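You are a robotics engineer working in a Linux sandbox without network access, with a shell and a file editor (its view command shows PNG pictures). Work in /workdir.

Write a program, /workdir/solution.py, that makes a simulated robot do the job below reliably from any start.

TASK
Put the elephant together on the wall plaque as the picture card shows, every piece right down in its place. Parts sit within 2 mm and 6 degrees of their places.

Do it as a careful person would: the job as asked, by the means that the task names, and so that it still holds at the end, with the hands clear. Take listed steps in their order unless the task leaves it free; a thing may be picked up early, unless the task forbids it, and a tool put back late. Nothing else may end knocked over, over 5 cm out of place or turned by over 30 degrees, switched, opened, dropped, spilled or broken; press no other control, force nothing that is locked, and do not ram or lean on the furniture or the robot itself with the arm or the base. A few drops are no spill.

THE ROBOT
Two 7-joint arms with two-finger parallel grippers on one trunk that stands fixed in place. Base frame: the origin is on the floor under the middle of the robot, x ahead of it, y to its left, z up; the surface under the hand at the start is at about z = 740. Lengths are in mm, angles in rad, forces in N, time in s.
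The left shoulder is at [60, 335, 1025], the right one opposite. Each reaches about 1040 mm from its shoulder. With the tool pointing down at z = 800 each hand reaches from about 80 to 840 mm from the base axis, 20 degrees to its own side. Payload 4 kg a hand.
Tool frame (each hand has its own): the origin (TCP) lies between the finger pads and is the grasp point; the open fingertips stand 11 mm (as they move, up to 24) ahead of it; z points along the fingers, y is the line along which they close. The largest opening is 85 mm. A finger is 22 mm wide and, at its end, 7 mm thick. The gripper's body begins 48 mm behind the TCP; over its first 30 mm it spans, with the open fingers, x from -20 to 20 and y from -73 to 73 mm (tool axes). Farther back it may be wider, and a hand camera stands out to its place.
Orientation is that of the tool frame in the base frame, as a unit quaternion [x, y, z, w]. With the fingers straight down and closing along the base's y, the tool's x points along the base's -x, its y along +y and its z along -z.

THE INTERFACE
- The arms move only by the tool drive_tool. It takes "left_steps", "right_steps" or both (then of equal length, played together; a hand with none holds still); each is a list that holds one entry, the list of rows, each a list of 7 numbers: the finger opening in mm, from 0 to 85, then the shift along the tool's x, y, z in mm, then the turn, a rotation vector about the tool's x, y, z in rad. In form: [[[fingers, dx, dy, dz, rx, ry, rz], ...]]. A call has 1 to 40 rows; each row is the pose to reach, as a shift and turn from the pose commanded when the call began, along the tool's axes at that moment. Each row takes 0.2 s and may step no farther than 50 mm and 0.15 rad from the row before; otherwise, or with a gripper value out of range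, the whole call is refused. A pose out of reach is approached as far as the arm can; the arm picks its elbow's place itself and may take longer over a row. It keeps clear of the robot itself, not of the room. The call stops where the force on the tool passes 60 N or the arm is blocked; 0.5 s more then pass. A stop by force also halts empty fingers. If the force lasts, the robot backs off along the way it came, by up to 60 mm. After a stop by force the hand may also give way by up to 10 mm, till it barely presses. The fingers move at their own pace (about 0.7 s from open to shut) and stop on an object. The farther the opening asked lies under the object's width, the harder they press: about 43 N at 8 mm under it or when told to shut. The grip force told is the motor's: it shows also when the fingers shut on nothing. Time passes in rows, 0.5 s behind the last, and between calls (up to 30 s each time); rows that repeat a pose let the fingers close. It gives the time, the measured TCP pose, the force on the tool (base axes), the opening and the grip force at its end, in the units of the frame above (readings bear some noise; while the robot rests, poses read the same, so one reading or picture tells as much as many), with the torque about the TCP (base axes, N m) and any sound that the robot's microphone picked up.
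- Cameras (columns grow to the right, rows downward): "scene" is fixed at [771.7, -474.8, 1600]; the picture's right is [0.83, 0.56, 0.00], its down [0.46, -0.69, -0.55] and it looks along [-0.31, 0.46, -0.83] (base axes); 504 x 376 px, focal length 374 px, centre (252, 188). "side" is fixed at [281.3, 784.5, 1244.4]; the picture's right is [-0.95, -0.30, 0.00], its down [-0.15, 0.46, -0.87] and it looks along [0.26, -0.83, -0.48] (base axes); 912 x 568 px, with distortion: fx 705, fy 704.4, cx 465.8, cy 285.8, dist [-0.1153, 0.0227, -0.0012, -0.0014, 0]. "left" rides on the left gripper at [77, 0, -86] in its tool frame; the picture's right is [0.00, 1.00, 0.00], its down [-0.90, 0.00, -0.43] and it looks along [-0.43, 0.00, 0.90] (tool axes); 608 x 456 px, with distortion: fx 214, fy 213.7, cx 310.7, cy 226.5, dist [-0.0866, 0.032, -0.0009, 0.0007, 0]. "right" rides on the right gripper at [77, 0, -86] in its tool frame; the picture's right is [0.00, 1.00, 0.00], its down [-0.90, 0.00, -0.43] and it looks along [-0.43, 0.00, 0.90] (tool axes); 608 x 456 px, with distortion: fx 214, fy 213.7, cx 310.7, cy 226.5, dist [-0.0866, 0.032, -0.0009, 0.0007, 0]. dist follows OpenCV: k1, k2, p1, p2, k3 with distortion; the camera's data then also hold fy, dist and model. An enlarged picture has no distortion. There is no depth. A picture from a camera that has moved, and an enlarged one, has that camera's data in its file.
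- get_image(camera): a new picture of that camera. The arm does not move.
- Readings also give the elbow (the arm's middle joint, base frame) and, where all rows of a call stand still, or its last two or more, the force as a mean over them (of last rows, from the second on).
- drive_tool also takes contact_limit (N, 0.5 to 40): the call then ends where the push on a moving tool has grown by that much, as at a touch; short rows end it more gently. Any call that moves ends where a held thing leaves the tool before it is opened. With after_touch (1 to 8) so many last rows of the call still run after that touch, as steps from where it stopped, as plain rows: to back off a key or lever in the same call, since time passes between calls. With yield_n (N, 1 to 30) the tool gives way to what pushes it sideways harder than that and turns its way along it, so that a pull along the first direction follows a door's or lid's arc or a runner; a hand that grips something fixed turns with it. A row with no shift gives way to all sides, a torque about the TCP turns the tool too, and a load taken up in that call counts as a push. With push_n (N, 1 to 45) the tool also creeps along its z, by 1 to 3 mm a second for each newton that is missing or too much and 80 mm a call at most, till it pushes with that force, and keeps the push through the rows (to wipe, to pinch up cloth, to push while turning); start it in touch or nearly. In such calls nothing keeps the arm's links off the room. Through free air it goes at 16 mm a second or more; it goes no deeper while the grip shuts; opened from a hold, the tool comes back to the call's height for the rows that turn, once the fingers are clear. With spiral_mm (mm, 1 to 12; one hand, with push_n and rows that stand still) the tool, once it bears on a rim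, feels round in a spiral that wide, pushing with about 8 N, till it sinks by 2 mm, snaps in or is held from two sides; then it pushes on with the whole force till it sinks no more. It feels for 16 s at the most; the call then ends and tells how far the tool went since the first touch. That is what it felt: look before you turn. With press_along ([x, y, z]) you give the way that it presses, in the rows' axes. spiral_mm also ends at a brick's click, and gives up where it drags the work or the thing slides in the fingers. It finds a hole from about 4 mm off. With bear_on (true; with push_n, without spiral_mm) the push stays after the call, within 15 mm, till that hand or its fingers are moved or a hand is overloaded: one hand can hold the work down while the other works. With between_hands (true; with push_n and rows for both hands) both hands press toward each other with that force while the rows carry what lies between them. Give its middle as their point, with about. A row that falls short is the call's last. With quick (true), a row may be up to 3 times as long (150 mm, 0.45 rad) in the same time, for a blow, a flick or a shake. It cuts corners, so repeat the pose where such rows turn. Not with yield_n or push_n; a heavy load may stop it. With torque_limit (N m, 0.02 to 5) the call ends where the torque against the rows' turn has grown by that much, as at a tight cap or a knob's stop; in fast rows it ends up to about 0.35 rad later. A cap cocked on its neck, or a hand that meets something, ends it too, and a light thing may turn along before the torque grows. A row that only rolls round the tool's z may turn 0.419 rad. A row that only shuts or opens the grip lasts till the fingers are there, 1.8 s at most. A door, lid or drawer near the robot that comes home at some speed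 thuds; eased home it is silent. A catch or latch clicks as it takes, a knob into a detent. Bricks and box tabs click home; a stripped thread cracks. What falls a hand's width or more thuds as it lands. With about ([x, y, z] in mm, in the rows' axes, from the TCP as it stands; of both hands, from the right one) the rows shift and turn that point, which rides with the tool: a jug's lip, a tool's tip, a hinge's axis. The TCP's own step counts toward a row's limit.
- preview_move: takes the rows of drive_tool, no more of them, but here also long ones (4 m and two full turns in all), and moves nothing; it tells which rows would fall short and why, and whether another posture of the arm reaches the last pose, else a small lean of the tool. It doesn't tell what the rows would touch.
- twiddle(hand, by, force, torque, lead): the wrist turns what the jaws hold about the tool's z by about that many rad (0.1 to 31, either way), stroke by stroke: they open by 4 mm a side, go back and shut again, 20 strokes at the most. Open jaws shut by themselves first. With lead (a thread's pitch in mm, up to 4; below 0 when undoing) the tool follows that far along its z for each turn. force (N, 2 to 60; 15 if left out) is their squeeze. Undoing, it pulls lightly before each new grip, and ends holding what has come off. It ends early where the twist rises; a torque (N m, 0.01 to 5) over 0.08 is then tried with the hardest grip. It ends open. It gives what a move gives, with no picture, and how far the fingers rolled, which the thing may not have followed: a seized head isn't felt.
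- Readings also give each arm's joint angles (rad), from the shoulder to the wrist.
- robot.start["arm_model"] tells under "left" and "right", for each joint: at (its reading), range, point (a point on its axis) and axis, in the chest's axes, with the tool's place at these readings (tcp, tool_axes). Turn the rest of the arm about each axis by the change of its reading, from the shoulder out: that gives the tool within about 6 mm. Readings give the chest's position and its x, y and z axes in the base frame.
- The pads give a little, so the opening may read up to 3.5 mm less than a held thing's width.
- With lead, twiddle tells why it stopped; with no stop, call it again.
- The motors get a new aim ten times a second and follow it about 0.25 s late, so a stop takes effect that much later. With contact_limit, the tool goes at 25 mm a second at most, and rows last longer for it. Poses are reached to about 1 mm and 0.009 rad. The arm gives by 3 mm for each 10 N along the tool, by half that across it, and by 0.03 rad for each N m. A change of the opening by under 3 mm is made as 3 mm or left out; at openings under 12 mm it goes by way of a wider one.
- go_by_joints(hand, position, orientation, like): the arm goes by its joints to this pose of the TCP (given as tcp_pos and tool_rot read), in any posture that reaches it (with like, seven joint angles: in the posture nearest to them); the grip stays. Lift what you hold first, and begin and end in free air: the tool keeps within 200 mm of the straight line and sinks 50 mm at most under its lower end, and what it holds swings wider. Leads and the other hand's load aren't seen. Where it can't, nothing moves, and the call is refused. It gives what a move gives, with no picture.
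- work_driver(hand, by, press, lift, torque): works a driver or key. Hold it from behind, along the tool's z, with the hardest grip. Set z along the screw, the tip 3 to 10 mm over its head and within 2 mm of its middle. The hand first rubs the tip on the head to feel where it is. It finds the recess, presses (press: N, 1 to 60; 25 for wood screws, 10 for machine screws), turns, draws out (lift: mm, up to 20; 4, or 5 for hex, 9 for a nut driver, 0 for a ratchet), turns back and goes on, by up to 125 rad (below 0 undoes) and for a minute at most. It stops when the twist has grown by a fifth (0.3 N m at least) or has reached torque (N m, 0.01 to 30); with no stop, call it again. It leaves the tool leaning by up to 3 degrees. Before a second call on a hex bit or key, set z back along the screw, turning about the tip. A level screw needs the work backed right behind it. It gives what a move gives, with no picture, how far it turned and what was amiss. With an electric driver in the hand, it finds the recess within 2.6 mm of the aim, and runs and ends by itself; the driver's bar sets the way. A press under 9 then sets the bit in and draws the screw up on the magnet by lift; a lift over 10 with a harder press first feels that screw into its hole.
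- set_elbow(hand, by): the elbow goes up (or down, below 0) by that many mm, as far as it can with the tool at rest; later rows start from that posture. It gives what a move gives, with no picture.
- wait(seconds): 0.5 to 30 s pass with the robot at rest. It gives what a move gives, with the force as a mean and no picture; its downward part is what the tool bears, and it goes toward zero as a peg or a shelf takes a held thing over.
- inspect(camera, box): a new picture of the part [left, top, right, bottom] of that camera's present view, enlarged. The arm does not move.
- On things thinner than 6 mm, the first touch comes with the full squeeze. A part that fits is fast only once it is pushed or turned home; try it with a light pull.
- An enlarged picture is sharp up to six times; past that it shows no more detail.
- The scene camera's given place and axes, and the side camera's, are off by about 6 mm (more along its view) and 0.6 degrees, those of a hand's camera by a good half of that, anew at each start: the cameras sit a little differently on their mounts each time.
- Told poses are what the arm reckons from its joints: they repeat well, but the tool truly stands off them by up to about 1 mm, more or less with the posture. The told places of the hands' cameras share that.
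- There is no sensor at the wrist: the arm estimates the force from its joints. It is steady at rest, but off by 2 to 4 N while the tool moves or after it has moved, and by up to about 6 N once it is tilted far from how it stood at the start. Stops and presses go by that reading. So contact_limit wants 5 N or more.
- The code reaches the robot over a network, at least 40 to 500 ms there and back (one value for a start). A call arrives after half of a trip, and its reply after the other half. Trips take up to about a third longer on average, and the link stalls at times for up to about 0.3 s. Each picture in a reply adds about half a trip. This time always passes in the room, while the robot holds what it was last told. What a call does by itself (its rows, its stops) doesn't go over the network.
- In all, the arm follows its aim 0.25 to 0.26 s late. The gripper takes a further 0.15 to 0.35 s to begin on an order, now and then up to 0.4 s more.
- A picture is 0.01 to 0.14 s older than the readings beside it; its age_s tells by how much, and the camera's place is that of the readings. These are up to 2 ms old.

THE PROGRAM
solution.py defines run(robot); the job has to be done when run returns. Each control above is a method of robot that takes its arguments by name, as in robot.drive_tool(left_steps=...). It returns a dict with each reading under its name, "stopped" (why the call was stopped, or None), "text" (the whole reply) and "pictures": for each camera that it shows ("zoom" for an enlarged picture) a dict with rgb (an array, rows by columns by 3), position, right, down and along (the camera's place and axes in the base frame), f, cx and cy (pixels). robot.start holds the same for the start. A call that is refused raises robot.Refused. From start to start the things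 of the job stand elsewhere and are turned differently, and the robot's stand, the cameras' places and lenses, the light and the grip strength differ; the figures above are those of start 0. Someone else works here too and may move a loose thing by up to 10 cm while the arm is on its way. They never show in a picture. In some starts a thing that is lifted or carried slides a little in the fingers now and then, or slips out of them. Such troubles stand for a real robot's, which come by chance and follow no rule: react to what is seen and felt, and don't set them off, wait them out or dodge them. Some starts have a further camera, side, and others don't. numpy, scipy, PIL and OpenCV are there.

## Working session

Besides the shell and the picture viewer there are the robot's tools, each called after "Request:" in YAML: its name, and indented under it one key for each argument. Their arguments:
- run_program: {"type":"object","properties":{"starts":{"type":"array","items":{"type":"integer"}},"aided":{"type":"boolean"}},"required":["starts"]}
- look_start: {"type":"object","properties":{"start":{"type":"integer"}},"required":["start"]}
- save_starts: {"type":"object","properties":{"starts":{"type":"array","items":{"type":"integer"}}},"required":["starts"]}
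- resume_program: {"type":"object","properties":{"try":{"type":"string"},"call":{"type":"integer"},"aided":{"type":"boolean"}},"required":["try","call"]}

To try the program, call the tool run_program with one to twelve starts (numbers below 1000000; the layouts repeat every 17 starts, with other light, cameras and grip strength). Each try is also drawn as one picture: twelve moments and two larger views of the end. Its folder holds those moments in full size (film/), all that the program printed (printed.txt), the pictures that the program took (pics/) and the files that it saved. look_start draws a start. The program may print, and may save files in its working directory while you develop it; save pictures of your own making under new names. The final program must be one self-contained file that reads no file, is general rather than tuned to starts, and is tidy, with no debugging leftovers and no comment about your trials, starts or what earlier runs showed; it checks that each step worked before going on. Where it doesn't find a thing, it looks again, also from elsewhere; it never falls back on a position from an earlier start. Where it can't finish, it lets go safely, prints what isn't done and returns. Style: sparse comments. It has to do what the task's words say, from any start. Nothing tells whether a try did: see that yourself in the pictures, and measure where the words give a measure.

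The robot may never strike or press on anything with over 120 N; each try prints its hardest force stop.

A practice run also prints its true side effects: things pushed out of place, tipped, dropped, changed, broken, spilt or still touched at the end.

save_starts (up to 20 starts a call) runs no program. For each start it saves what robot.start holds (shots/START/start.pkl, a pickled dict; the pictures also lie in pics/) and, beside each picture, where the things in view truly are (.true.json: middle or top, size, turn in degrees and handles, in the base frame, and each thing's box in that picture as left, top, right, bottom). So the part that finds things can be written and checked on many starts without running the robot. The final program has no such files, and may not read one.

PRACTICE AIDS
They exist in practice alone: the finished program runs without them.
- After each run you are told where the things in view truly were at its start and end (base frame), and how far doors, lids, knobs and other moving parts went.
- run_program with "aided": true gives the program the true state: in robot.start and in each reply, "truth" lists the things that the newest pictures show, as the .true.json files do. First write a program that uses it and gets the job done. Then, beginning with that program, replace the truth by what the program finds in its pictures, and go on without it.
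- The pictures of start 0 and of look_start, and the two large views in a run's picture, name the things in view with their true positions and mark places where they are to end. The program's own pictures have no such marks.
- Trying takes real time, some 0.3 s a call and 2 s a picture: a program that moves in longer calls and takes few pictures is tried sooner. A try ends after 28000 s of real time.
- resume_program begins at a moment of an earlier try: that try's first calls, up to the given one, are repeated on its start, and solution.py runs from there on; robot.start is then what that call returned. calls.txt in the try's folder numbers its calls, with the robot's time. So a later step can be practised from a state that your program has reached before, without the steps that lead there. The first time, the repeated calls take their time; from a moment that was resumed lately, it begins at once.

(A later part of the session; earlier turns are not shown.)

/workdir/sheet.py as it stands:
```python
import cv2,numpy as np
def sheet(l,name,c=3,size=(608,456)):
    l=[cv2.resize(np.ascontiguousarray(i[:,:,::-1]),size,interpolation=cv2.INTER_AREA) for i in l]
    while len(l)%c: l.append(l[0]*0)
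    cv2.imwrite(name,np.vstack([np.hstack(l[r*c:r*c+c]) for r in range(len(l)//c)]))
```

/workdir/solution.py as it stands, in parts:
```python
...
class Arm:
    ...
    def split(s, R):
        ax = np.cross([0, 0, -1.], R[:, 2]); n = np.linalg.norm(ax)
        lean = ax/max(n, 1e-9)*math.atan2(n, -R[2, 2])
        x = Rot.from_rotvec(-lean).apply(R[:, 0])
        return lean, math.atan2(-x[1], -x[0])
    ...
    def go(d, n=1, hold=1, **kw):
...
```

```bash
cd /workdir && cat runs/006_start1/printed.txt | cut -c1-170; python3 - <<'EOF'
import sys; sys.path.insert(0,'/workdir')
from sheet import sheet
import cv2
sheet([cv2.imread(f'/workdir/shots/{s}/pics/000_scene.png')[...,::-1] for s in range(0,17,1)][:12],'/workdir/v/scenes.png',4,(504,376))
EOF
```

```text
left to [590.  60. 830.] 1.6 0 err [ 0.6 -0.3 -0.2] [ 0. -0.  0.] [0.325, 0.899, -0.3, 1.208, 0.271, 1.073, 0.894] 85.3 [0.1, 1.0, 1.5] None []
[0. 0. 0.] [0. 0. 0.] {} err [-0.1 -0.  -0.2] [0. 0. 0.] [0.325, 0.899, -0.3, 1.208, 0.271, 1.073, 0.894]
[0. 0. 0.] [0. 0. 0.] {} err [-0.1  0.1 -0.1] [0. 0. 0.] [0.325, 0.899, -0.3, 1.208, 0.271, 1.073, 0.894]
[0. 0. 0.] [0. 0. 0.] {} err [-0.1 -0.  -0.1] [0. 0. 0.] [0.325, 0.899, -0.3, 1.208, 0.271, 1.073, 0.894]
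[0. 0. 0.] [0. 0. 0.] {} err [-0.1  0.1 -0.1] [0. 0. 0.] [0.325, 0.899, -0.3, 1.208, 0.271, 1.073, 0.894]
[0.3 0.  0. ] [0. 0. 0.] {} err [-0.4 -0.  -0.1] [0. 0. 0.] [0.325, 0.899, -0.3, 1.208, 0.271, 1.073, 0.894]
[0.3 0.  0. ] [0. 0. 0.] {} err [-0.34  1.21 -0.2 ] [0. 0. 0.] [0.325, 0.897, -0.3, 1.211, 0.271, 1.072, 0.892]
[0.3 0.  0. ] [0. 0. 0.] {} err [-0.64  1.21 -0.1 ] [0. 0. 0.] [0.325, 0.897, -0.3, 1.211, 0.271, 1.072, 0.892]
[0.3 0.  0. ] [0. 0. 0.] {} err [-0.02  0.64  0.2 ] [-1.39 -1.44  0.  ] [0.326, 0.901, -0.3, 1.208, 0.271, 1.073, 0.892]
[0.3 0.  0. ] [0. 0. 0.] {} err [-0.32  0.64  0.1 ] [0. 0. 0.] [0.326, 0.899, -0.3, 1.208, 0.271, 1.073, 0.892]
[0.3 0.  0. ] [0. 0. 0.] {} err [-0.72  0.63  0.1 ] [0. 0. 0.] [0.326, 0.899, -0.3, 1.208, 0.271, 1.073, 0.892]
[-0.3  0.   0. ] [0. 0. 0.] {} err [-0.32  0.64  0.1 ] [0. 0. 0.] [0.326, 0.899, -0.3, 1.208, 0.271, 1.073, 0.892]
[-0.3  0.   0. ] [0. 0. 0.] {} err [-0.12  0.63  0.1 ] [0. 0. 0.] [0.326, 0.899, -0.3, 1.208, 0.271, 1.073, 0.892]
[-0.3  0.   0. ] [0. 0. 0.] {} err [0.28 0.64 0.1 ] [0. 0. 0.] [0.326, 0.899, -0.3, 1.208, 0.271, 1.073, 0.892]
[-0.3  0.   0. ] [0. 0. 0.] {} err [-0.43  1.01 -0.  ] [0. 0. 0.] [0.325, 0.897, -0.3, 1.211, 0.271, 1.072, 0.892]
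[-0.3  0.   0. ] [0. 0. 0.] {} err [-0.13  1.01  0.1 ] [0. 0. 0.] [0.325, 0.897, -0.3, 1.211, 0.271, 1.072, 0.892]
[-0.3  0.   0. ] [0. 0. 0.] {} err [-0.2  -0.01  0.  ] [0. 0. 0.] [0.325, 0.899, -0.3, 1.208, 0.271, 1.073, 0.894]
[0.  0.3 0. ] [0. 0. 0.] {} err [ 0.47  0.62 -0.  ] [0. 0. 0.] [0.325, 0.897, -0.3, 1.211, 0.271, 1.072, 0.892]
[0.  0.3 0. ] [0. 0. 0.] {} err [ 0.47  0.22 -0.  ] [0. 0. 0.] [0.325, 0.897, -0.3, 1.211, 0.271, 1.072, 0.892]
[0.  0.3 0. ] [0. 0. 0.] {} err [ 0.48 -0.08  0.1 ] [0. 0. 0.] [0.325, 0.897, -0.3, 1.211, 0.271, 1.072, 0.892]
[0.  0.3 0. ] [0. 0. 0.] {} err [-0.65  0.38 -0.1 ] [0. 0. 0.] [0.325, 0.895, -0.302, 1.215, 0.271, 1.07, 0.892]
[0.  0.3 0. ] [0. 0. 0.] {} err [-0.16  0.5  -0.1 ] [0. 0. 0.] [0.325, 0.895, -0.302, 1.216, 0.271, 1.068, 0.89]
[0.  0.3 0. ] [0. 0. 0.] {} err [-0.16  0.2  -0.  ] [0. 0. 0.] [0.325, 0.895, -0.302, 1.216, 0.271, 1.068, 0.89]
[0. 0. 0.] [0. 0. 4.] {} err [-0.16  0.2  -0.1 ] [ 0.  0. -4.] [0.325, 0.895, -0.302, 1.216, 0.271, 1.068, 0.89]
[0. 0. 0.] [0. 0. 4.] {} err [-0.16  0.2  -0.1 ] [0.01 0.01 0.49] [0.325, 0.895, -0.304, 1.216, 0.272, 1.068, 0.899]
[0. 0. 0.] [0. 0. 4.] {} err [-0.16  0.2  -0.1 ] [ 0.01  0.01 -3.51] [0.325, 0.895, -0.304, 1.216, 0.272, 1.068, 0.899]
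[0. 0. 0.] [0. 0. 4.] {} err [-0.16  0.2  -0.1 ] [0.01 0.01 0.97] [0.323, 0.895, -0.305, 1.216, 0.274, 1.068, 0.906]
[ 0.  0. 10.] [0. 0. 0.] {} err [-0.07  0.91  0.1 ] [-1.38 -1.42  0.97] [0.325, 0.908, -0.302, 1.225, 0.278, 1.047, 0.902]
[  0.   0. -10.] [0. 0. 0.] {} err [-0.38  0.79 -0.8 ] [0.01 0.01 0.97] [0.323, 0.894, -0.305, 1.218, 0.274, 1.068, 0.906]
[ 0.  0. 10.] [0. 0. 0.] {} err [-0.07  0.81 -0.2 ] [-1.38 -1.42  0.97] [0.325, 0.908, -0.302, 1.227, 0.278, 1.049, 0.902]
[  0.   0. -10.] [0. 0. 0.] {} err [ 0.13  0.4  -0.4 ] [0.01 0.01 0.97] [0.323, 0.895, -0.305, 1.216, 0.274, 1.068, 0.906]
[ 0.  0. 10.] [0. 0. 0.] {} err [ 0.24  0.42 -0.3 ] [-1.38 -1.42  0.97] [0.325, 0.909, -0.302, 1.223, 0.278, 1.049, 0.902]
[  0.   0. -10.] [0. 0. 0.] {} err [ 0.03  0.4  -0.2 ] [0.01 0.01 0.97] [0.323, 0.895, -0.305, 1.216, 0.274, 1.068, 0.906]
[ 0.  0. 10.] [0. 0. 0.] {} err [-0.07  0.81  0.1 ] [-1.38 -1.42  0.97] [0.325, 0.908, -0.302, 1.227, 0.278, 1.047, 0.902]
[  0.   0. -10.] [0. 0. 0.] {} err [-0.08  0.7  -0.5 ] [0.01 0.01 0.97] [0.323, 0.894, -0.305, 1.218, 0.274, 1.068, 0.906]
[ 0.  0. 10.] [0. 0. 0.] {'contact_limit': 8} err [-0.06  0.71  0.6 ] [-1.38 -1.42  0.97] [0.325, 0.909, -0.302, 1.227, 0.278, 1.047, 0.902]
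[  0.   0. -10.] [0. 0. 0.] {} err [ 0.02  0.7  -0.2 ] [0.01 0.01 0.97] [0.323, 0.895, -0.305, 1.218, 0.274, 1.068, 0.904]
[ 0.  0. 10.] [0. 0. 0.] {'contact_limit': 8} err [0.13 1.02 0.7 ] [-1.38 -1.42  0.97] [0.325, 0.909, -0.302, 1.227, 0.278, 1.047, 0.901]
[  0.   0. -10.] [0. 0. 0.] {} err [-0.97  0.27 -0.3 ] [0.01 0.01 0.97] [0.321, 0.895, -0.305, 1.218, 0.274, 1.068, 0.906]
[ 0.  0. 10.] [0. 0. 0.] {'contact_limit': 8} err [-0.45  0.3   0.2 ] [-1.38 -1.42  0.97] [0.323, 0.909, -0.304, 1.223, 0.278, 1.049, 0.902]
[  0.   0. -10.] [0. 0. 0.] {} err [-0.46  0.29  0.1 ] [0.01 0.01 0.97] [0.321, 0.895, -0.305, 1.218, 0.274, 1.068, 0.906]
[ 0.  0. 10.] [0. 0. 0.] {'contact_limit': 8} err [-0.36  0.61  0.8 ] [-1.38 -1.42  0.97] [0.323, 0.909, -0.304, 1.227, 0.278, 1.047, 0.902]
[  0.   0. -10.] [0. 0. 0.] {} err [-0.08  0.6  -0.3 ] [0.01 0.01 2.39] [0.323, 0.895, -0.305, 1.218, 0.274, 1.068, 0.904]
[0. 0. 2.] [0. 0. 0.] {'contact_limit': 8} err [0.03 0.6  0.1 ] [-1.38 -1.42  0.97] [0.323, 0.899, -0.305, 1.218, 0.276, 1.065, 0.904]
[0. 0. 2.] [0. 0. 0.] {'contact_limit': 8} err [-0.17  0.6   0.2 ] [-1.38 -1.42  0.97] [0.323, 0.901, -0.305, 1.22, 0.276, 1.061, 0.904]
[0. 0. 2.] [0. 0. 0.] {'contact_limit': 8} err [-0.07  0.61 -0.1 ] [-1.38 -1.42  0.97] [0.323, 0.904, -0.304, 1.222, 0.278, 1.056, 0.902]
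[0. 0. 2.] [0. 0. 0.] {'contact_limit': 8} err [-0.17  0.71  0.3 ] [-1.38 -1.42  0.97] [0.323, 0.906, -0.304, 1.223, 0.278, 1.051, 0.902]
[0. 0. 2.] [0. 0. 0.] {'contact_limit': 8} err [-0.06  0.71 -0.8 ] [0.01 0.01 0.97] [0.323, 0.908, -0.304, 1.225, 0.278, 1.049, 0.902]
[0. 0. 2.] [0. 0. 0.] {'contact_limit': 8} err [ 0.24  0.52 -0.4 ] [0.01 0.01 0.97] [0.325, 0.911, -0.302, 1.227, 0.279, 1.044, 0.901]
[588.3, 59.4, 817.8] [0.712, -0.702, 0.0, -0.001]
[588.2, 59.4, 817.8] [0.712, -0.702, 0.0, -0.001]
[588.2, 59.4, 817.8] [0.712, -0.702, 0.0, -0.001]
```

View /workdir/v/scenes.png

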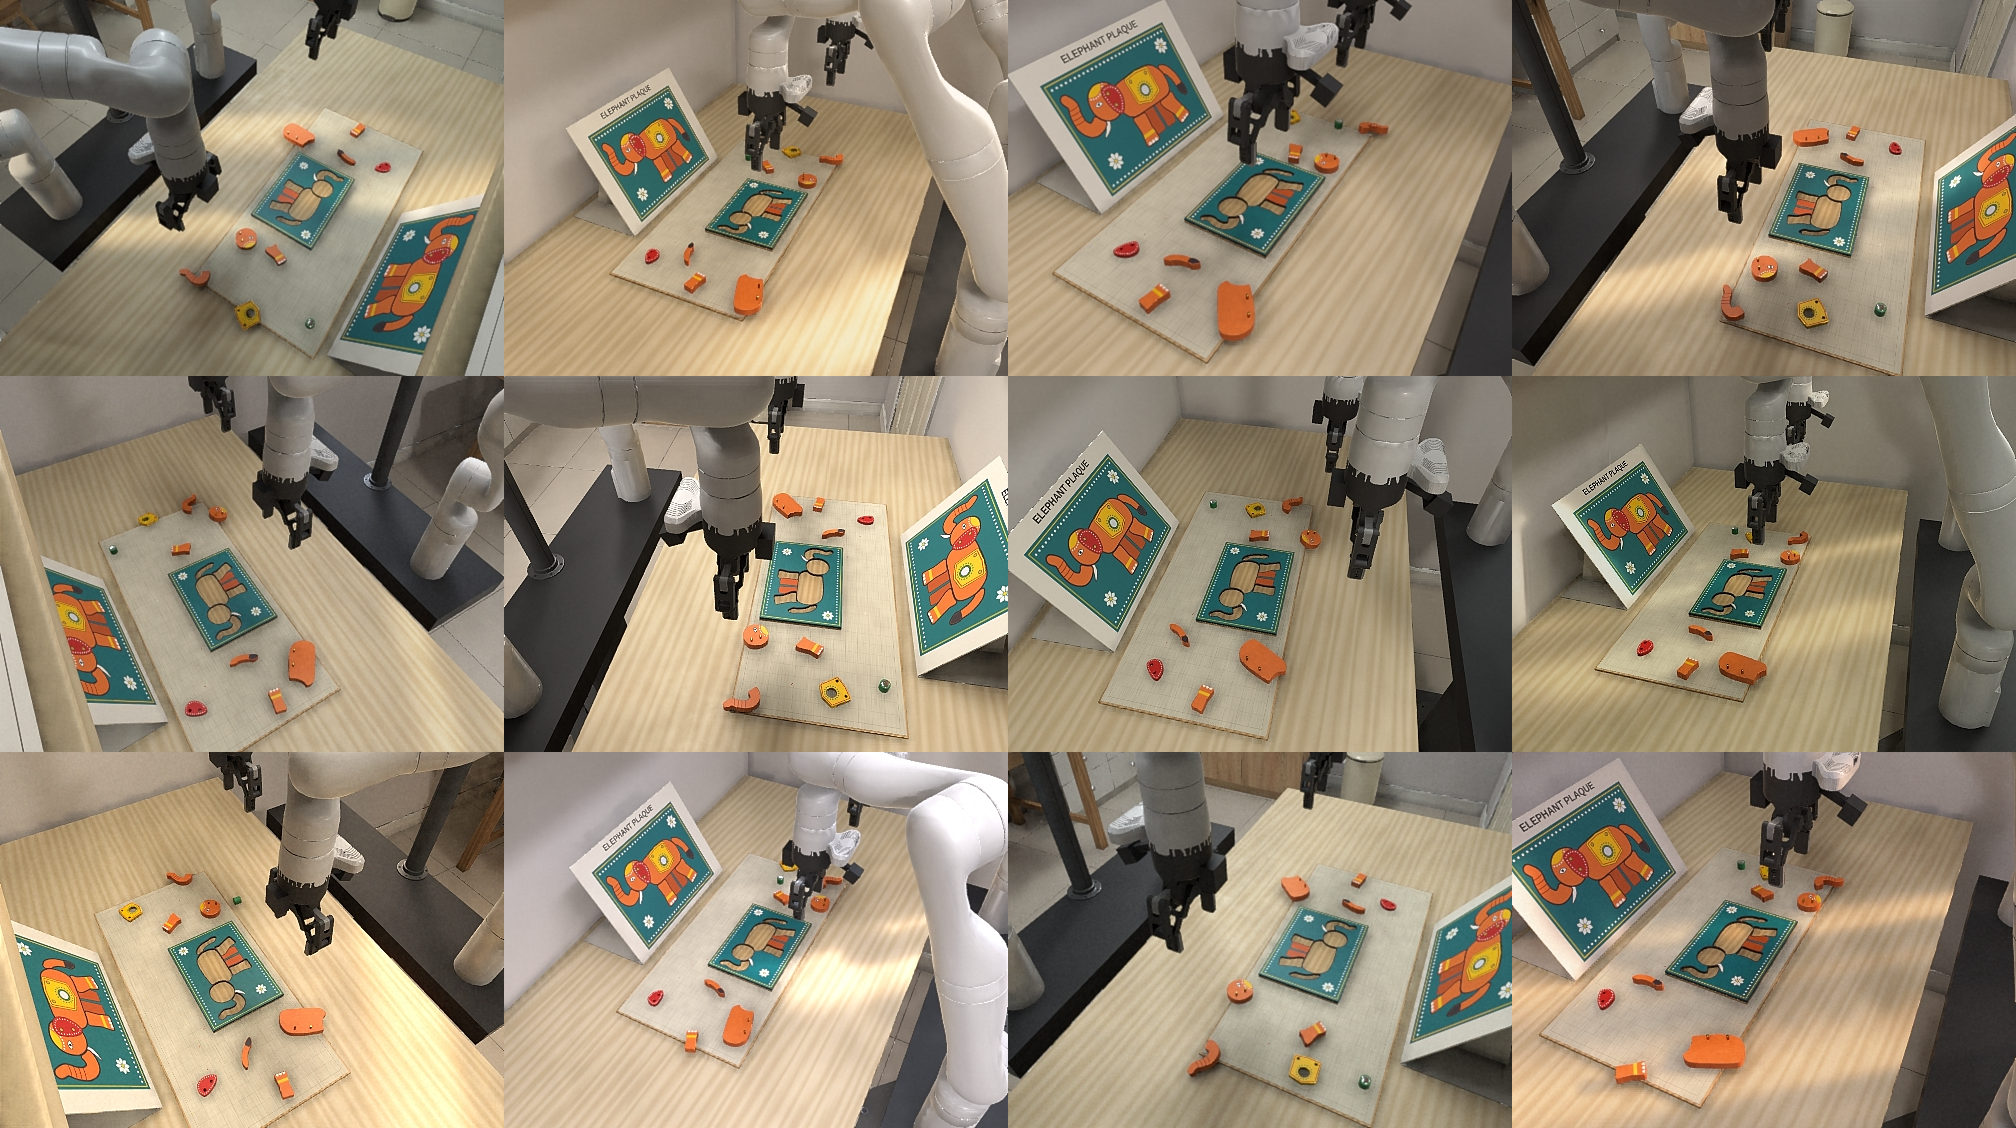

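```bash
mkdir -p /workdir/src && cd /workdir && python3 - <<'EOF'
import pickle,textwrap
D=pickle.load(open('data.pkl','rb'))
def blk(key,name):
    return f'    "{name}": """\n'+textwrap.fill(D[key],96,initial_indent=' '*8,subsequent_indent=' '*8)+'""",\n'
s='SHAPES = {\n'
for k,n in[('tail piece','tail'),('trunk piece','trunk'),('head piece','head'),('body piece','body'),('front leg piece','front leg'),('hind leg piece','hind leg'),('ear piece','ear'),('saddle cloth piece','saddle cloth'),('tail tuft','tuft'),('head cap','cap'),('head eye','eye'),('head dots','cap dots'),('ear dots','ear dots')]:
    s+=blk(k,n)
s+=f'    "front band": "{D["front leg band"]}",\n    "front toes": "{D["front leg toes"]}",\n    "hind band": "{D["hind leg band"]}",\n    "hind toes": "{D["hind leg toes"]}",\n'
s+='    "painted legs": "2,-58 50,-58 51,-42 38,-15 2,-15",\n    "head pegs": "-39,37 -36,17",\n    "body pegs": "8,35 42,35",\n}\n'
open('src/shapes.txt','w').write(s)
EOF
cat > src/a_head.py <<'EOF'
"""Put the elephant together on the wall plaque.

The hand cameras fit the known shapes of the plaque and the pieces to the pictures. Each piece
is gripped so that the fingers are free where it lies and where it goes, measured again in the
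hand, lowered by touch and checked after it is let go. A piece that cannot go straight to its
place is first set down on the board. Poses are 4 x 4 matrices; lengths are in mm.
"""
import itertools
import math
from collections import namedtuple

import cv2
import numpy as np
from scipy.ndimage import gaussian_filter1d
from scipy.optimize import least_squares
from scipy.spatial.transform import Rotation

# Outlines and paint of the finished elephant: x,y from the middle of the plaque's face.
@SHAPES@
TABLE_Z = 740.0
PLAQUE_SIZE = np.array([250.0, 180.0])
BOARD_Z, BOARD_X, BOARD_Y = -12.0, (-340, 340), (-115, 215)  # from the plaque's face
BOARD_THICKNESS = 8.0
CARD_FOOT, CARD_SLOPE = 228.0, 1.73
RIM_WIDTH, CHAMFER, PEG_HEIGHT = 2.2, 1.0, 10.5
CARRY_HEIGHT = 33.0

CAMERA_AT = np.array([77.0, 0.0, -86.3])
CAMERA_AXES = np.array([[0, 1, 0], [-0.9026, 0, -0.4305], [-0.4305, 0, 0.9026]]).T
WRIST_LENGTH, WRIST_REACH = 309.5, 720.0
GOOD_FIT = 0.6
UP = np.array([0.0, 0.0, 1.0])


# ---------------------------------------------------------------- geometry

def pose(at=(0, 0, 0), turn=(0, 0, 0)):
    T = np.eye(4)
    T[:3, :3] = turn if np.ndim(turn) == 2 else cv2.Rodrigues(np.array(turn, float))[0]
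    T[:3, 3] = at
    return T


def twist(T):
    return np.r_[T[:3, 3], Rotation.from_matrix(T[:3, :3]).as_rotvec()]


def apply(T, points):
    return np.asarray(points, float) @ T[:3, :3].T + T[:3, 3]


def lifted(T, height):
    return pose(height * UP) @ T


def tilt(T):
    return math.acos(np.clip(T[2, 2], -1, 1))


def unit(v):
    return v / np.maximum(np.linalg.norm(v, axis=-1, keepdims=True), 1e-9)


def at_height(xy, z):
    return np.column_stack([xy, np.broadcast_to(z, len(xy))])


def grid(xs, ys, zs):
    return np.array(list(itertools.product(xs, ys, zs)), float)


def points(name):
    return np.array([pair.split(",") for pair in SHAPES[name].split()], float)


def circle(centre, radius, count=48):
    angle = np.arange(count) * 2 * math.pi / count
    return np.add(centre, radius * np.c_[np.cos(angle), np.sin(angle)])


def ring(polygon, spacing=1.0):
    """Evenly spaced points round a polygon, with their outward normals."""
    closed = np.vstack([polygon, polygon[:1]])
    run = np.r_[0, np.cumsum(np.linalg.norm(np.diff(closed, axis=0), axis=1))]
    steps = np.linspace(0, run[-1], max(8, round(run[-1] / spacing)), endpoint=False)
    xy = np.c_[np.interp(steps, run, closed[:, 0]), np.interp(steps, run, closed[:, 1])]
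    along = unit(np.roll(xy, -1, 0) - np.roll(xy, 1, 0))
    return xy, np.c_[along[:, 1], -along[:, 0]]


def depth_in(polygon, xy):
    contour = polygon.astype(np.float32)
    return np.array([cv2.pointPolygonTest(contour, (float(x), float(y)), True) for x, y in xy])


def fill(canvas, pixels, value=1):
    corners = np.round(np.clip(pixels, -2e4, 2e4) * 8).astype(np.int32)
    cv2.fillPoly(canvas, [corners], value, shift=3)


def lookup(canvas, pixels):
    column, row = np.round(pixels).astype(int).T
    return canvas[row.clip(0, canvas.shape[0] - 1), column.clip(0, canvas.shape[1] - 1)]


def tool_pose(at, yaw, lean=(0, 0, 0)):
    return pose(at, lean) @ pose(turn=yaw * UP) @ np.diag([-1.0, 1.0, -1.0, 1.0])


def yaw_and_lean(T):
    lean = unit(np.array([T[1, 2], -T[0, 2], 0])) * (math.pi - tilt(T))
    x = pose(turn=-lean)[:3, :3] @ T[:3, 0]
    return math.atan2(-x[1], -x[0]), lean


def fingertip(opening):
    """How far the fingertips stand ahead of the TCP; the linkage swings them."""
    return math.sqrt(57.5 ** 2 - (opening / 2 - 5.5) ** 2) - 33


FINGER = np.vstack([grid(np.linspace(-half, half, 5), np.linspace(0.5, thick, 3), [-back])
                    for back, half, thick in ((0, 11, 7), (7, 11, 11), (18, 11, 15), (38, 16, 24))])
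HAND = np.vstack([grid((-20, 0, 20), np.linspace(-73, 73, 9), [-48]),
                  at_height(circle((0, 0), 48, 12), -85), at_height(circle((0, 0), 50, 12), -250),
                  grid((55, 77, 100), (-24, 0, 24), (-72, -110)), grid([95], (-45, 45), [-185])])


def finger_points(opening, side):
    return (FINGER + [0, opening / 2, fingertip(opening)]) * [1, side, 1]


def gripper_points(opening):
    return np.vstack([finger_points(opening, 1), finger_points(opening, -1), HAND])


EOF
cat > src/b_models.py <<'EOF'
# ---------------------------------------------------------------- the things

# Points on boundaries of a thing's own colour: place, direction along and out, and the width of
# the mark that they belong to.
Edges = namedtuple("Edges", "at along out size")
Grasp = namedtuple("Grasp", "cost tool width pitch")


def flat_edges(xy, normals, z, size):
    out = at_height(normals, 0)
    return Edges(at_height(xy, z), np.cross(UP, out), out, np.full(len(xy), float(size)))


def join(parts):
    return Edges(*map(np.concatenate, zip(*parts)))


def select(edges, keep):
    return Edges(*(field[keep] for field in edges))


class Piece:
    """A painted prism. Its frame is in the middle of its underside, with the plaque's axes."""

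    def __init__(self, name, colour, outline, height=17.0, floor=-6.0, entry=6.0, base=None,
                 paint=(), pegs=()):
        moments = cv2.moments(outline.astype(np.float32))
        centre = np.array([moments["m10"], moments["m01"]]) / moments["m00"]
        self.name, self.colour, self.height = name, colour, height
        self.entry, self.base = entry, base
        self.home = pose((*centre, floor))
        self.area = moments["m00"]
        self.outline, self.normals = ring(outline - centre)
        self.round = np.ptp(np.linalg.norm(self.outline, axis=1)) < 0.5
        self.paint = [(kind, mark - centre) for kind, mark in paint]
        self.pegs = [circle(peg - centre, 2.5, 8) for peg in pegs]
        self.points = np.vstack([at_height(self.outline[::3], z) for z in (0, height)])
        self.middle = pose(UP * height / 2)
        self.bare = np.ones(len(self.outline), bool)
        self.marks = []
        for kind, mark in self.paint:
            self.bare &= depth_in(mark, self.outline) < -1.6
            xy, normals = ring(mark)
            inner = depth_in(self.outline, xy) > 1.6
            if kind != "hole":
                size = min(cv2.minAreaRect(mark.astype(np.float32))[1])
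                self.marks.append(flat_edges(xy[inner], -normals[inner], height, size))
        self.grasps = sorted(self.all_grasps(), key=lambda grasp: grasp.cost)
        self.pose, self.seated = None, False

    def centre(self, T=None):
        return ((self.pose if T is None else T) @ self.middle)[:3, 3]

    def edges(self, eye):
        """Silhouette and paint edges as seen from a point in the piece's frame."""
        h, c, out = self.height, CHAMFER, at_height(self.normals, 0)
        corners = np.array([(-c, h), (0, h - c), (0, c), (-c, 0)])
        faces = unit(np.array([(0, 1), (1, 1), (1, 0), (1, -1), (0, -1.0)]))
        seen_from = at_height(((eye[:2] - self.outline) * self.normals).sum(1)[:, None], eye[2])
        facing = seen_from @ faces.T > (corners[[0, 0, 1, 2, 3]] * faces).sum(1)
        parts = list(self.marks) if eye[2] > h + 0.3 * np.linalg.norm(eye[:2]) else []
        for k, (inset, z) in enumerate(corners):
            rim = flat_edges(self.outline + inset * self.normals, self.normals, z, np.inf)
            across, upward = faces[k] + faces[k + 1]
            rim = rim._replace(out=unit(across * out + upward * UP))
            parts.append(select(rim, (facing[:, k] != facing[:, k + 1]) & (self.bare | (k > 1))))
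        for i in np.flatnonzero(facing[:, 2] != np.roll(facing[:, 2], 1)):
            line = grid(self.outline[i, :1], self.outline[i, 1:], np.arange(2.5, h - 2, 1.5))
            parts.append(Edges(line, 0 * line + UP, 0 * line + out[i], np.full(len(line), np.inf)))
        return join(parts)

    def draw(self, canvas, view, T):
        eye = apply(np.linalg.inv(T), view.eye)
        low, high = (view.project(apply(T, at_height(self.outline, z))) for z in (0, self.height))
        facing = ((eye[:2] - self.outline) * self.normals).sum(1) > 0
        cuts = np.flatnonzero(facing != np.roll(facing, 1))
        for first, last in zip(cuts, np.roll(cuts, -1)):
            wall = np.arange(first, first + (last - first) % len(low) + 1) % len(low)
            fill(canvas, np.vstack([low[wall], high[wall[::-1]]]))
        fill(canvas, low)
        fill(canvas, high)

    def pinches(self):
        """Ways to close two flat pads on the outline: (cost, pose of their middle, width)."""
        for angle in np.arange(0, math.pi, math.pi / (12 if self.round else 36)):
            axes = pose(turn=angle * UP)
            x, y = (self.outline @ axes[:2, :2]).T
            slant = np.abs(self.normals @ axes[:2, 0])
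            for shift in range(-24, 25, 4):
                under = np.abs(x - shift) <= 11
                if not under.any():
                    continue
                low, high = y[under].min(), y[under].max()
                near = y[np.abs(x - shift) <= 14]
                a, b = under & (y < low + 0.3), under & (y > high - 0.3)
                if not 8 < high - low < 70 or max(low - near.min(), near.max() - high) > 1.5:
                    continue
                skew = max(x[a].min() - x[b].max(), x[b].min() - x[a].max(), 0) / (high - low)
                wedge = max(slant[a].min(), slant[b].min())
                contact = (x[a].mean() + x[b].mean()) / 2
                cost = 10 * skew + 3 * wedge + abs(contact) / 15 + abs(contact - shift) / 8
                if skew < 0.12 and wedge < 0.3 and (shift == 0 or not self.round):
                    yield cost, axes @ pose((shift, (low + high) / 2, 0)), high - low

    def all_grasps(self):
        free = self.entry + 2 if self.height > self.entry + 5 else 2
        ways = [(0, free, 0), (0, self.height - 5.5, 1.5), (0.15, free - 0.5, 1.5),
                (0.3, free - 0.5, 3), (0.7, 3, 6), (math.pi / 2, self.height / 2 - 11, 6)]
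        for cost, middle, width in sorted(self.pinches(), key=lambda pinch: pinch[0])[:30]:
            for (size, lowest, extra), yaw in itertools.product(ways, (0, math.pi)):
                for pitch in {size, -size}:
                    tips = tool_pose(UP * (lowest + 11 * math.sin(size)), yaw)
                    back = fingertip(width - 1) - (3 if size > 1 else 0)
                    tool = middle @ tips @ pose(turn=(0, pitch, 0)) @ pose(-back * UP)
                    yield Grasp(cost + extra, tool, width, pitch)


def elephant():
    """The pieces in the order in which they go on; the slim ones need room for the fingers."""
    def dots(centres, radius, kind="mark"):
        return [(kind, circle(centre, radius, 24)) for centre in centres]

    def base_piece(name, **details):
        return Piece(name, "orange", points(name), **details)

    def leg(side):
        return base_piece(side + " leg", paint=[("yellow", points(side + " band")),
                                                *dots(points(side + " toes"), 2.8)])

    head = base_piece("head", pegs=points("head pegs"), paint=[
        ("yellow", points("cap")), ("mark", points("eye")), *dots(points("cap dots"), 1.2)])
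    body = base_piece("body", pegs=points("body pegs"))
    on_pegs = dict(height=10.0, floor=11.0, entry=PEG_HEIGHT)
    ear = Piece("ear", "red", points("ear"), base=head, **on_pegs,
                paint=dots(points("ear dots"), 0.9) + dots(points("head pegs"), 2.9, "hole"))
    socket = (25.0, 13.0)
    cloth = Piece("saddle cloth", "yellow", points("saddle cloth"), base=body, **on_pegs,
                  paint=dots(circle(socket, 13.5, 18), 1.24) + dots([socket], 10.4, "hole")
                  + dots(points("body pegs"), 2.9, "hole"))
    boss = Piece("mirror boss", "green", circle(socket, 10), height=19.0, floor=11.0, entry=10.0,
                 base=cloth, paint=dots([socket], 7.1, "hole"))
    return [base_piece("tail", paint=[("mark", points("tuft"))]), base_piece("trunk"), head, body,
            leg("front"), leg("hind"), ear, cloth, boss]


class Plaque:
    """The plaque's face, known by the rims of its recesses and its two rows of dots."""
    name, colour = "plaque", "teal"

    def __init__(self, pieces):
        recesses = [(p.outline + p.home[:2, 3] + RIM_WIDTH * p.normals, p.normals)
                    for p in pieces if p.base is None]
        not_teal = [rim for rim, _ in recesses] + [points("painted legs")]
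        parts = []
        for rim, normals in recesses:
            keep = np.all([depth_in(other, rim + 2 * normals) < 0 for other in not_teal], 0)
            parts.append(flat_edges(rim[keep][::2], -normals[keep][::2], 0, np.inf))
        for centre in itertools.product(np.linspace(-113, 113, 29), (-78, 78)):
            xy, normals = ring(circle(centre, 1.75), 1.5)
            parts.append(flat_edges(xy, -normals, 0, 3.5))
        self.all_edges = join(parts)
        self.pose = None

    def edges(self, eye):
        return self.all_edges


EOF
cat > src/c_vision.py <<'EOF'
# ---------------------------------------------------------------- seeing

def has_colour(rgb, colour):
    log = np.log(rgb + 8.0)
    a, b = log[..., 0] - log[..., 1], log[..., 1] - log[..., 2]
    warm = (a - 0.4 * b > 0.16) & (a > 0.3) & (rgb[..., 0] - rgb[..., 1] > 18)
    if colour == "orange":
        return warm
    if colour == "red":
        return warm & (b < 0.3 * a)
    if colour == "yellow":
        return (b > 0.72) & (a < 0.45 * b)
    if colour == "green":
        return (a < -0.15) & (b > 0.12 - 0.2 * a)
    return (a < -0.15) & (b < 0.12 - 0.2 * a)


class View:
    """An undistorted picture, the camera's pose, and the gripper that shows in it."""

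    def __init__(self, rgb, focal, centre, camera, tool, opening):
        self.rgb, self.focal, self.centre = rgb, focal, np.asarray(centre, float)
        self.camera, self.tool, self.opening = camera, tool, opening

    @property
    def eye(self):
        return self.camera[:3, 3]

    def project(self, world):
        local = (world - self.eye) @ self.camera[:3, :3]
        return local[..., :2] / np.maximum(local[..., 2:], 5) * self.focal + self.centre

    def ground(self, pixel, z):
        ray = self.camera[:3, :3] @ np.r_[(pixel - self.centre) / self.focal, 1]
        return self.eye + ray * (z - self.eye[2]) / min(ray[2], -1e-3)

    def scale(self, point):
        return self.focal / max((point - self.eye) @ self.camera[:3, 2], 5)

    def contains(self, pixels, margin):
        size = np.array(self.rgb.shape[1::-1])
        return np.all((pixels > margin) & (pixels < size - 1 - margin), -1)

    def blank(self):
        return np.zeros(self.rgb.shape[:2], np.uint8)

    def gripper_mask(self):
        mask = self.blank()
        parts = [np.vstack([finger_points(self.opening, side), grid((-18, 18), [30 * side], [-48])])
                 for side in (1, -1)]
        for part in parts + [grid((-20, 20), (-73, 73), (-48, -60))]:
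            pixels = self.project(apply(self.tool, part)).astype(np.float32)
            fill(mask, cv2.convexHull(pixels)[:, 0])
        return grow(mask, self.focal / 70)

    def cut(self, corner, size, factor):
        """A rescaled part of this view, and the matrix that cuts it out."""
        warp = np.c_[factor * np.eye(2), -factor * np.asarray(corner)]
        smooth = cv2.GaussianBlur(self.rgb, (0, 0), 0.35 / factor)
        rgb = cv2.warpAffine(smooth, warp, tuple(int(v * factor) for v in size))
        return View(rgb, self.focal * factor, (self.centre - corner) * factor, self.camera,
                    self.tool, self.opening), warp


def grow(mask, radius):
    width = 2 * max(1, round(radius)) + 1
    return cv2.dilate(mask, cv2.getStructuringElement(cv2.MORPH_ELLIPSE, (width, width)))


def edge_offsets(view, colour, pixels, normals, scale, reach):
    """How far along each normal the colour really ends, in pixels; nan where it does not."""
    step = max(0.4, 0.1 * scale)
    inner = round(max(scale, 3) / step)
    outer = round(max(1.2 * scale, 0.65 * reach * scale, 3.5) / step)
    span = round(max(reach * scale, 2.5) / step)
    ticks = np.arange(-span - 2 * inner, span + inner + outer + 1)
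    where = (pixels[:, None] + ticks[:, None] * step * normals[:, None]).astype(np.float32)
    profile = cv2.remap(view.rgb, where[..., 0], where[..., 1], cv2.INTER_LINEAR,
                        borderMode=cv2.BORDER_REPLICATE)
    total = np.cumsum(has_colour(profile, colour), 1)
    k = np.arange(-span, span + 1) + span + 2 * inner
    drop = (total[:, k] - total[:, k - inner]) / inner - (total[:, k + outer] - total[:, k]) / outer
    best = np.argmax(drop - 0.2 * np.abs(ticks[k]) / span, 1)
    rows, rough = np.arange(len(pixels))[:, None], k[best][:, None]

    # Sharpen on the part of the inner colour that light and shade outside cannot change.
    inside = profile[rows, rough - np.arange(inner // 2, inner + inner // 2)].mean(1)
    outside = unit(profile[rows, rough + np.arange(inner // 2, outer + 1)].mean(1) + 1)
    weights = unit(inside - (inside * outside).sum(1, keepdims=True) * outside)
    signal = (profile * weights[:, None]).sum(2)
    fall = -gaussian_filter1d(signal, max(0.7 / step, 1.5), axis=1, order=1)
    near = np.arange(-inner, inner // 2 + 1)
    window = fall[rows, rough + near]
    peak = np.maximum(window - 0.6 * window.max(1, keepdims=True), 0) + 1e-9
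    offsets = (ticks[rough[:, 0]] + (peak * near).sum(1) / peak.sum(1)) * step
    return np.where(drop[rows[:, 0], best] > 0.45, offsets, np.nan)


def match_edges(thing, T, view, masks, reach, floor):
    """Visible model edges with their picture normals and the pixels at which they are found."""
    cover, alike = masks
    edges = thing.edges(apply(np.linalg.inv(T), view.eye))
    world = apply(T, edges.at)
    pixels = view.project(world)
    scale = view.scale(T[:3, 3])
    along = unit(view.project(apply(T, edges.at + 0.1 * edges.along)) - pixels)
    normals = np.c_[along[:, 1], -along[:, 0]]
    outward = view.project(apply(T, edges.at + 0.1 * edges.out)) - pixels
    normals *= np.sign((outward * normals).sum(1, keepdims=True))
    keep = view.contains(pixels, 8) & (lookup(cover, pixels) == 0) & (world[:, 2] > floor)
    keep &= (edges.size * scale > 5) & (edges.size > 1.5 * reach)
    if isinstance(thing, Piece):
        alike = alike.copy()
        thing.draw(alike, view, T)
        keep &= np.isfinite(edges.size) | (lookup(alike, pixels + normals * (2 * scale + 1)) == 0)
    at, pixels, normals = edges.at[keep], pixels[keep], normals[keep]
    offsets = edge_offsets(view, thing.colour, pixels, normals, scale, reach) if len(at) else at[:, 0]
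    return at, normals, pixels + offsets[:, None] * normals, scale


def fit(thing, start, sights, spread, reach=4.0, frame=None, floor=-np.inf):
    """Fit a pose to the edges in (view, masks) pairs; gives it and the share of edges that agree.

    spread is the doubt in start, as shifts and turns in frame (by default the thing's own).
    """
    frame = start if frame is None else frame
    local = np.linalg.inv(frame) @ start
    prior = np.diag(1 / np.square(spread))
    moved = frame
    for span in [reach, reach, max(reach * 0.7, 1), max(reach * 0.45, 1), 1.2, 1.0, 0.9]:
        matches = [(view, *match_edges(thing, moved @ local, view, masks, span, floor))
                   for view, masks in sights]
        for _ in range(3):
            hessian, gradient = prior.copy(), prior @ twist(np.linalg.inv(frame) @ moved)
            agree = []
            for view, at, normals, found, scale in matches:
                at = apply(local, at)
                to_camera = np.linalg.inv(view.camera) @ moved
                seen = apply(to_camera, at)
                rays = seen[:, :2] / seen[:, 2:]
                error = ((rays * view.focal + view.centre - found) * normals).sum(1)
                error = np.nan_to_num(error, nan=1e4)
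                slope = np.c_[normals, -(normals * rays).sum(1)] * view.focal / seen[:, 2:]
                slope = slope @ to_camera[:3, :3]
                jacobian = np.c_[slope, np.cross(at, slope)]
                noise = math.hypot(0.3, 0.12 * scale)
                limit = max(3 * noise, span * scale * (1.2 if span > 1.5 else 0.5))
                weight = 0.3 / noise ** 2 * np.maximum(1 - (error / limit) ** 2, 0) ** 2
                hessian += jacobian.T @ (jacobian * weight[:, None])
                gradient += jacobian.T @ (weight * error)
                agree.append(np.sum(np.abs(error) < 3 * noise) / max(len(error), 30))
            step = -np.linalg.solve(hessian, gradient)
            moved = moved @ pose(step[:3], step[3:])
    return moved @ local, min(agree)


def template(piece, T, view, size):
    """Weights for (own colour, maybe own colour, yellow) pixels, and the pixel of the origin."""
    shift = size / 2 - view.project(piece.centre(T))
    view = View(None, view.focal, view.centre + shift, view.camera, None, None)
    label = np.zeros((size, size), np.uint8)
    piece.draw(label, view, T)
    halo = grow(label, 3) > label
    if apply(np.linalg.inv(T), view.eye)[2] > piece.height:
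        for kind, mark in piece.paint:
            if np.ptp(mark[:, 0]) > 4:
                fill(label, view.project(apply(T, at_height(mark, piece.height))),
                     3 if kind == "yellow" else 2)
    x, y, w, h = cv2.boundingRect(halo.astype(np.uint8))
    weights = np.dstack([-1.0 * halo - 1.5 * (label > 1), label == 1, 2.0 * (label == 3)])
    weights = weights[y:y + h, x:x + w].astype(np.float32)
    return weights / np.maximum(weights, 0).sum(), size / 2 - np.array([x, y])


def candidates(piece, view, unknown, attitudes, level):
    """Rough poses of a piece, one for each patch of its colour, as (score, pose), best first.

    attitudes are (turn, height of the middle over the support); level(point) is the support's z.
    """
    unknown = unknown > 0
    own = (has_colour(view.rgb, piece.colour) & ~unknown).astype(np.uint8)
    own = cv2.morphologyEx(own, cv2.MORPH_OPEN, np.ones((2, 2), np.uint8))
    _, _, stats, middles = cv2.connectedComponentsWithStats(grow(own, view.focal / 150))
    found = []
    for (x, y, w, h, area), middle in zip(stats[1:], middles[1:]):
        support = level(view.ground(middle, TABLE_Z + 15))
        if support is None:
            continue
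        scale = view.scale(view.ground(middle, support + piece.height / 2))
        if area < 0.3 * piece.area * scale ** 2 or max(w, h) > 260 * scale:
            continue
        margin = (12 + 0.4 * np.abs(piece.outline).max()) * scale
        factor = (1.6 if piece.round else 0.8) / scale
        part, warp = view.cut(np.array([x, y]) - margin, np.array([w, h]) + 2 * margin, factor)
        hidden = cv2.warpAffine(unknown.astype(np.uint8), warp, part.rgb.shape[1::-1]) > 0
        sure = has_colour(part.rgb, piece.colour) & ~hidden
        layers = np.dstack([sure, sure + 0.6 * hidden, has_colour(part.rgb, "yellow")])
        layers = layers.astype(np.float32)
        best = (0, None)
        for turn, height in attitudes:
            place = pose(view.ground(middle, support + height)) @ turn @ np.linalg.inv(piece.middle)
            weights, origin = template(piece, place, part, 130)
            if np.all(np.less_equal(weights.shape, layers.shape)):
                _, score, _, corner = cv2.minMaxLoc(cv2.matchTemplate(layers, weights, cv2.TM_CCORR))
                if score > best[0]:
                    place[:3, 3] += part.ground(corner + origin, support + height) - piece.centre(place)
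                    best = (score, place)
        if best[0] > 0.4:
            found.append(best)
    return sorted(found, key=lambda entry: -entry[0])


def plaque_guesses(view):
    """Poses of teal rectangles of the plaque's size, either way round."""
    z = TABLE_Z + BOARD_THICKNESS - BOARD_Z
    teal = has_colour(view.rgb, "teal").astype(np.uint8)
    teal = cv2.morphologyEx(teal, cv2.MORPH_OPEN, np.ones((2, 2), np.uint8))
    teal = cv2.morphologyEx(teal, cv2.MORPH_CLOSE, np.ones((5, 5), np.uint8))
    for contour in cv2.findContours(teal, cv2.RETR_EXTERNAL, cv2.CHAIN_APPROX_SIMPLE)[0]:
        flat = np.array([view.ground(pixel, z)[:2] for pixel in contour[:, 0]], np.float32)
        centre, size, angle = cv2.minAreaRect(flat)
        if np.allclose(sorted(size, reverse=True), PLAQUE_SIZE, rtol=0.15):
            yaw = math.radians(angle + (90 if size[0] < size[1] else 0))
            yield from (pose((*centre, z), (yaw + half) * UP) for half in (0, math.pi))


EOF
cat > mk.sh <<'EOF'
#!/bin/bash
# mk.sh [dev]: assemble main.py and solution.py
cd /workdir
python3 - "$@" <<'PY'
import sys,glob
s=''.join(open(f).read() for f in sorted(glob.glob('src/[a-y]_*.py'))).replace('@SHAPES@',open('src/shapes.txt').read())
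s=s.rstrip()+'\n'
open('main.py','w').write(s)
if len(sys.argv)>1:
    if sys.argv[1]!='none': open('solution.py','w').write(s+'\n\n'+''.join(open(f'src/z_{a}.py').read() for a in sys.argv[1:]))
else: open('solution.py','w').write(s)
PY
EOF
chmod +x mk.sh; ./mk.sh none; cat > t1.py <<'EOF'
import time,pickle
from main import *
np.set_printoptions(suppress=True,precision=2,linewidth=170)
t=time.time(); P=elephant(); PQ=Plaque(P); print(time.time()-t,len(PQ.all_edges.at))
im=np.full((1100,1700,3),255,np.uint8)
for p in P:
    pin=sorted(p.pinches(),key=lambda a:a[0]); print(p.name,len(pin),len(p.grasps),[round(a[0],2) for a in pin[:30:4]],p.home[:3,3])
    off=np.array([0,0]) if p.base is None else np.array([{'ear':-30,'saddle cloth':-10,'mirror boss':70}[p.name],-120])
    px=lambda X:np.int32(np.c_[(X[:,0]+off[0]+p.home[0,3]*1.15+150)*5.4,(80-X[:,1]-off[1]-p.home[1,3]*1.15)*5])
    cv2.polylines(im,[px(p.outline)],True,(0,0,0),2)
    for i,(c,T,w) in list(enumerate(pin[:30]))[::-1]:
        for s in(1,-1): cv2.polylines(im,[px(apply(T,[[-11,s*w/2,0],[11,s*w/2,0]]))],False,(0,0,255) if i==0 else (255,150,0),3 if i==0 else 1)
cv2.imwrite('v/grasps.png',im)
EOF
python3 t1.py
```

```text
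0.29462480545043945 827
tail 39 600 [np.float64(0.57), np.float64(1.14), np.float64(1.48), np.float64(1.57), np.float64(1.67), np.float64(1.85), np.float64(1.98), np.float64(2.02)] [89.06  3.34 -6.  ]
trunk 34 600 [np.float64(0.92), np.float64(2.04), np.float64(2.29), np.float64(2.49), np.float64(2.52), np.float64(2.76), np.float64(2.99), np.float64(3.47)] [-95.84  22.67  -6.  ]
head 319 600 [np.float64(0.06), np.float64(0.11), np.float64(0.14), np.float64(0.17), np.float64(0.19), np.float64(0.21), np.float64(0.23), np.float64(0.26)] [-49.17  28.9   -6.  ]
body 32 600 [np.float64(0.29), np.float64(0.68), np.float64(1.14), np.float64(1.45), np.float64(1.67), np.float64(2.0), np.float64(2.31), np.float64(2.88)] [22.65 14.52 -6.  ]
front leg 126 600 [np.float64(0.32), np.float64(0.54), np.float64(0.68), np.float64(0.82), np.float64(0.93), np.float64(1.11), np.float64(1.19), np.float64(1.32)] [-10.86 -39.85  -6.  ]
hind leg 121 600 [np.float64(0.23), np.float64(0.53), np.float64(0.98), np.float64(1.06), np.float64(1.26), np.float64(1.37), np.float64(1.46), np.float64(1.48)] [ 61.86 -37.65  -6.  ]
ear 129 600 [np.float64(0.08), np.float64(0.45), np.float64(0.49), np.float64(0.52), np.float64(0.75), np.float64(0.85), np.float64(0.92), np.float64(0.95)] [-33.73  26.93  11.  ]
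saddle cloth 161 600 [np.float64(0.3), np.float64(0.49), np.float64(0.72), np.float64(0.78), np.float64(0.81), np.float64(0.95), np.float64(0.97), np.float64(1.14)] [25.05 19.85 11.  ]
mirror boss 12 240 [np.float64(0.1), np.float64(0.13), np.float64(0.13)] [25. 13. 11.]
```

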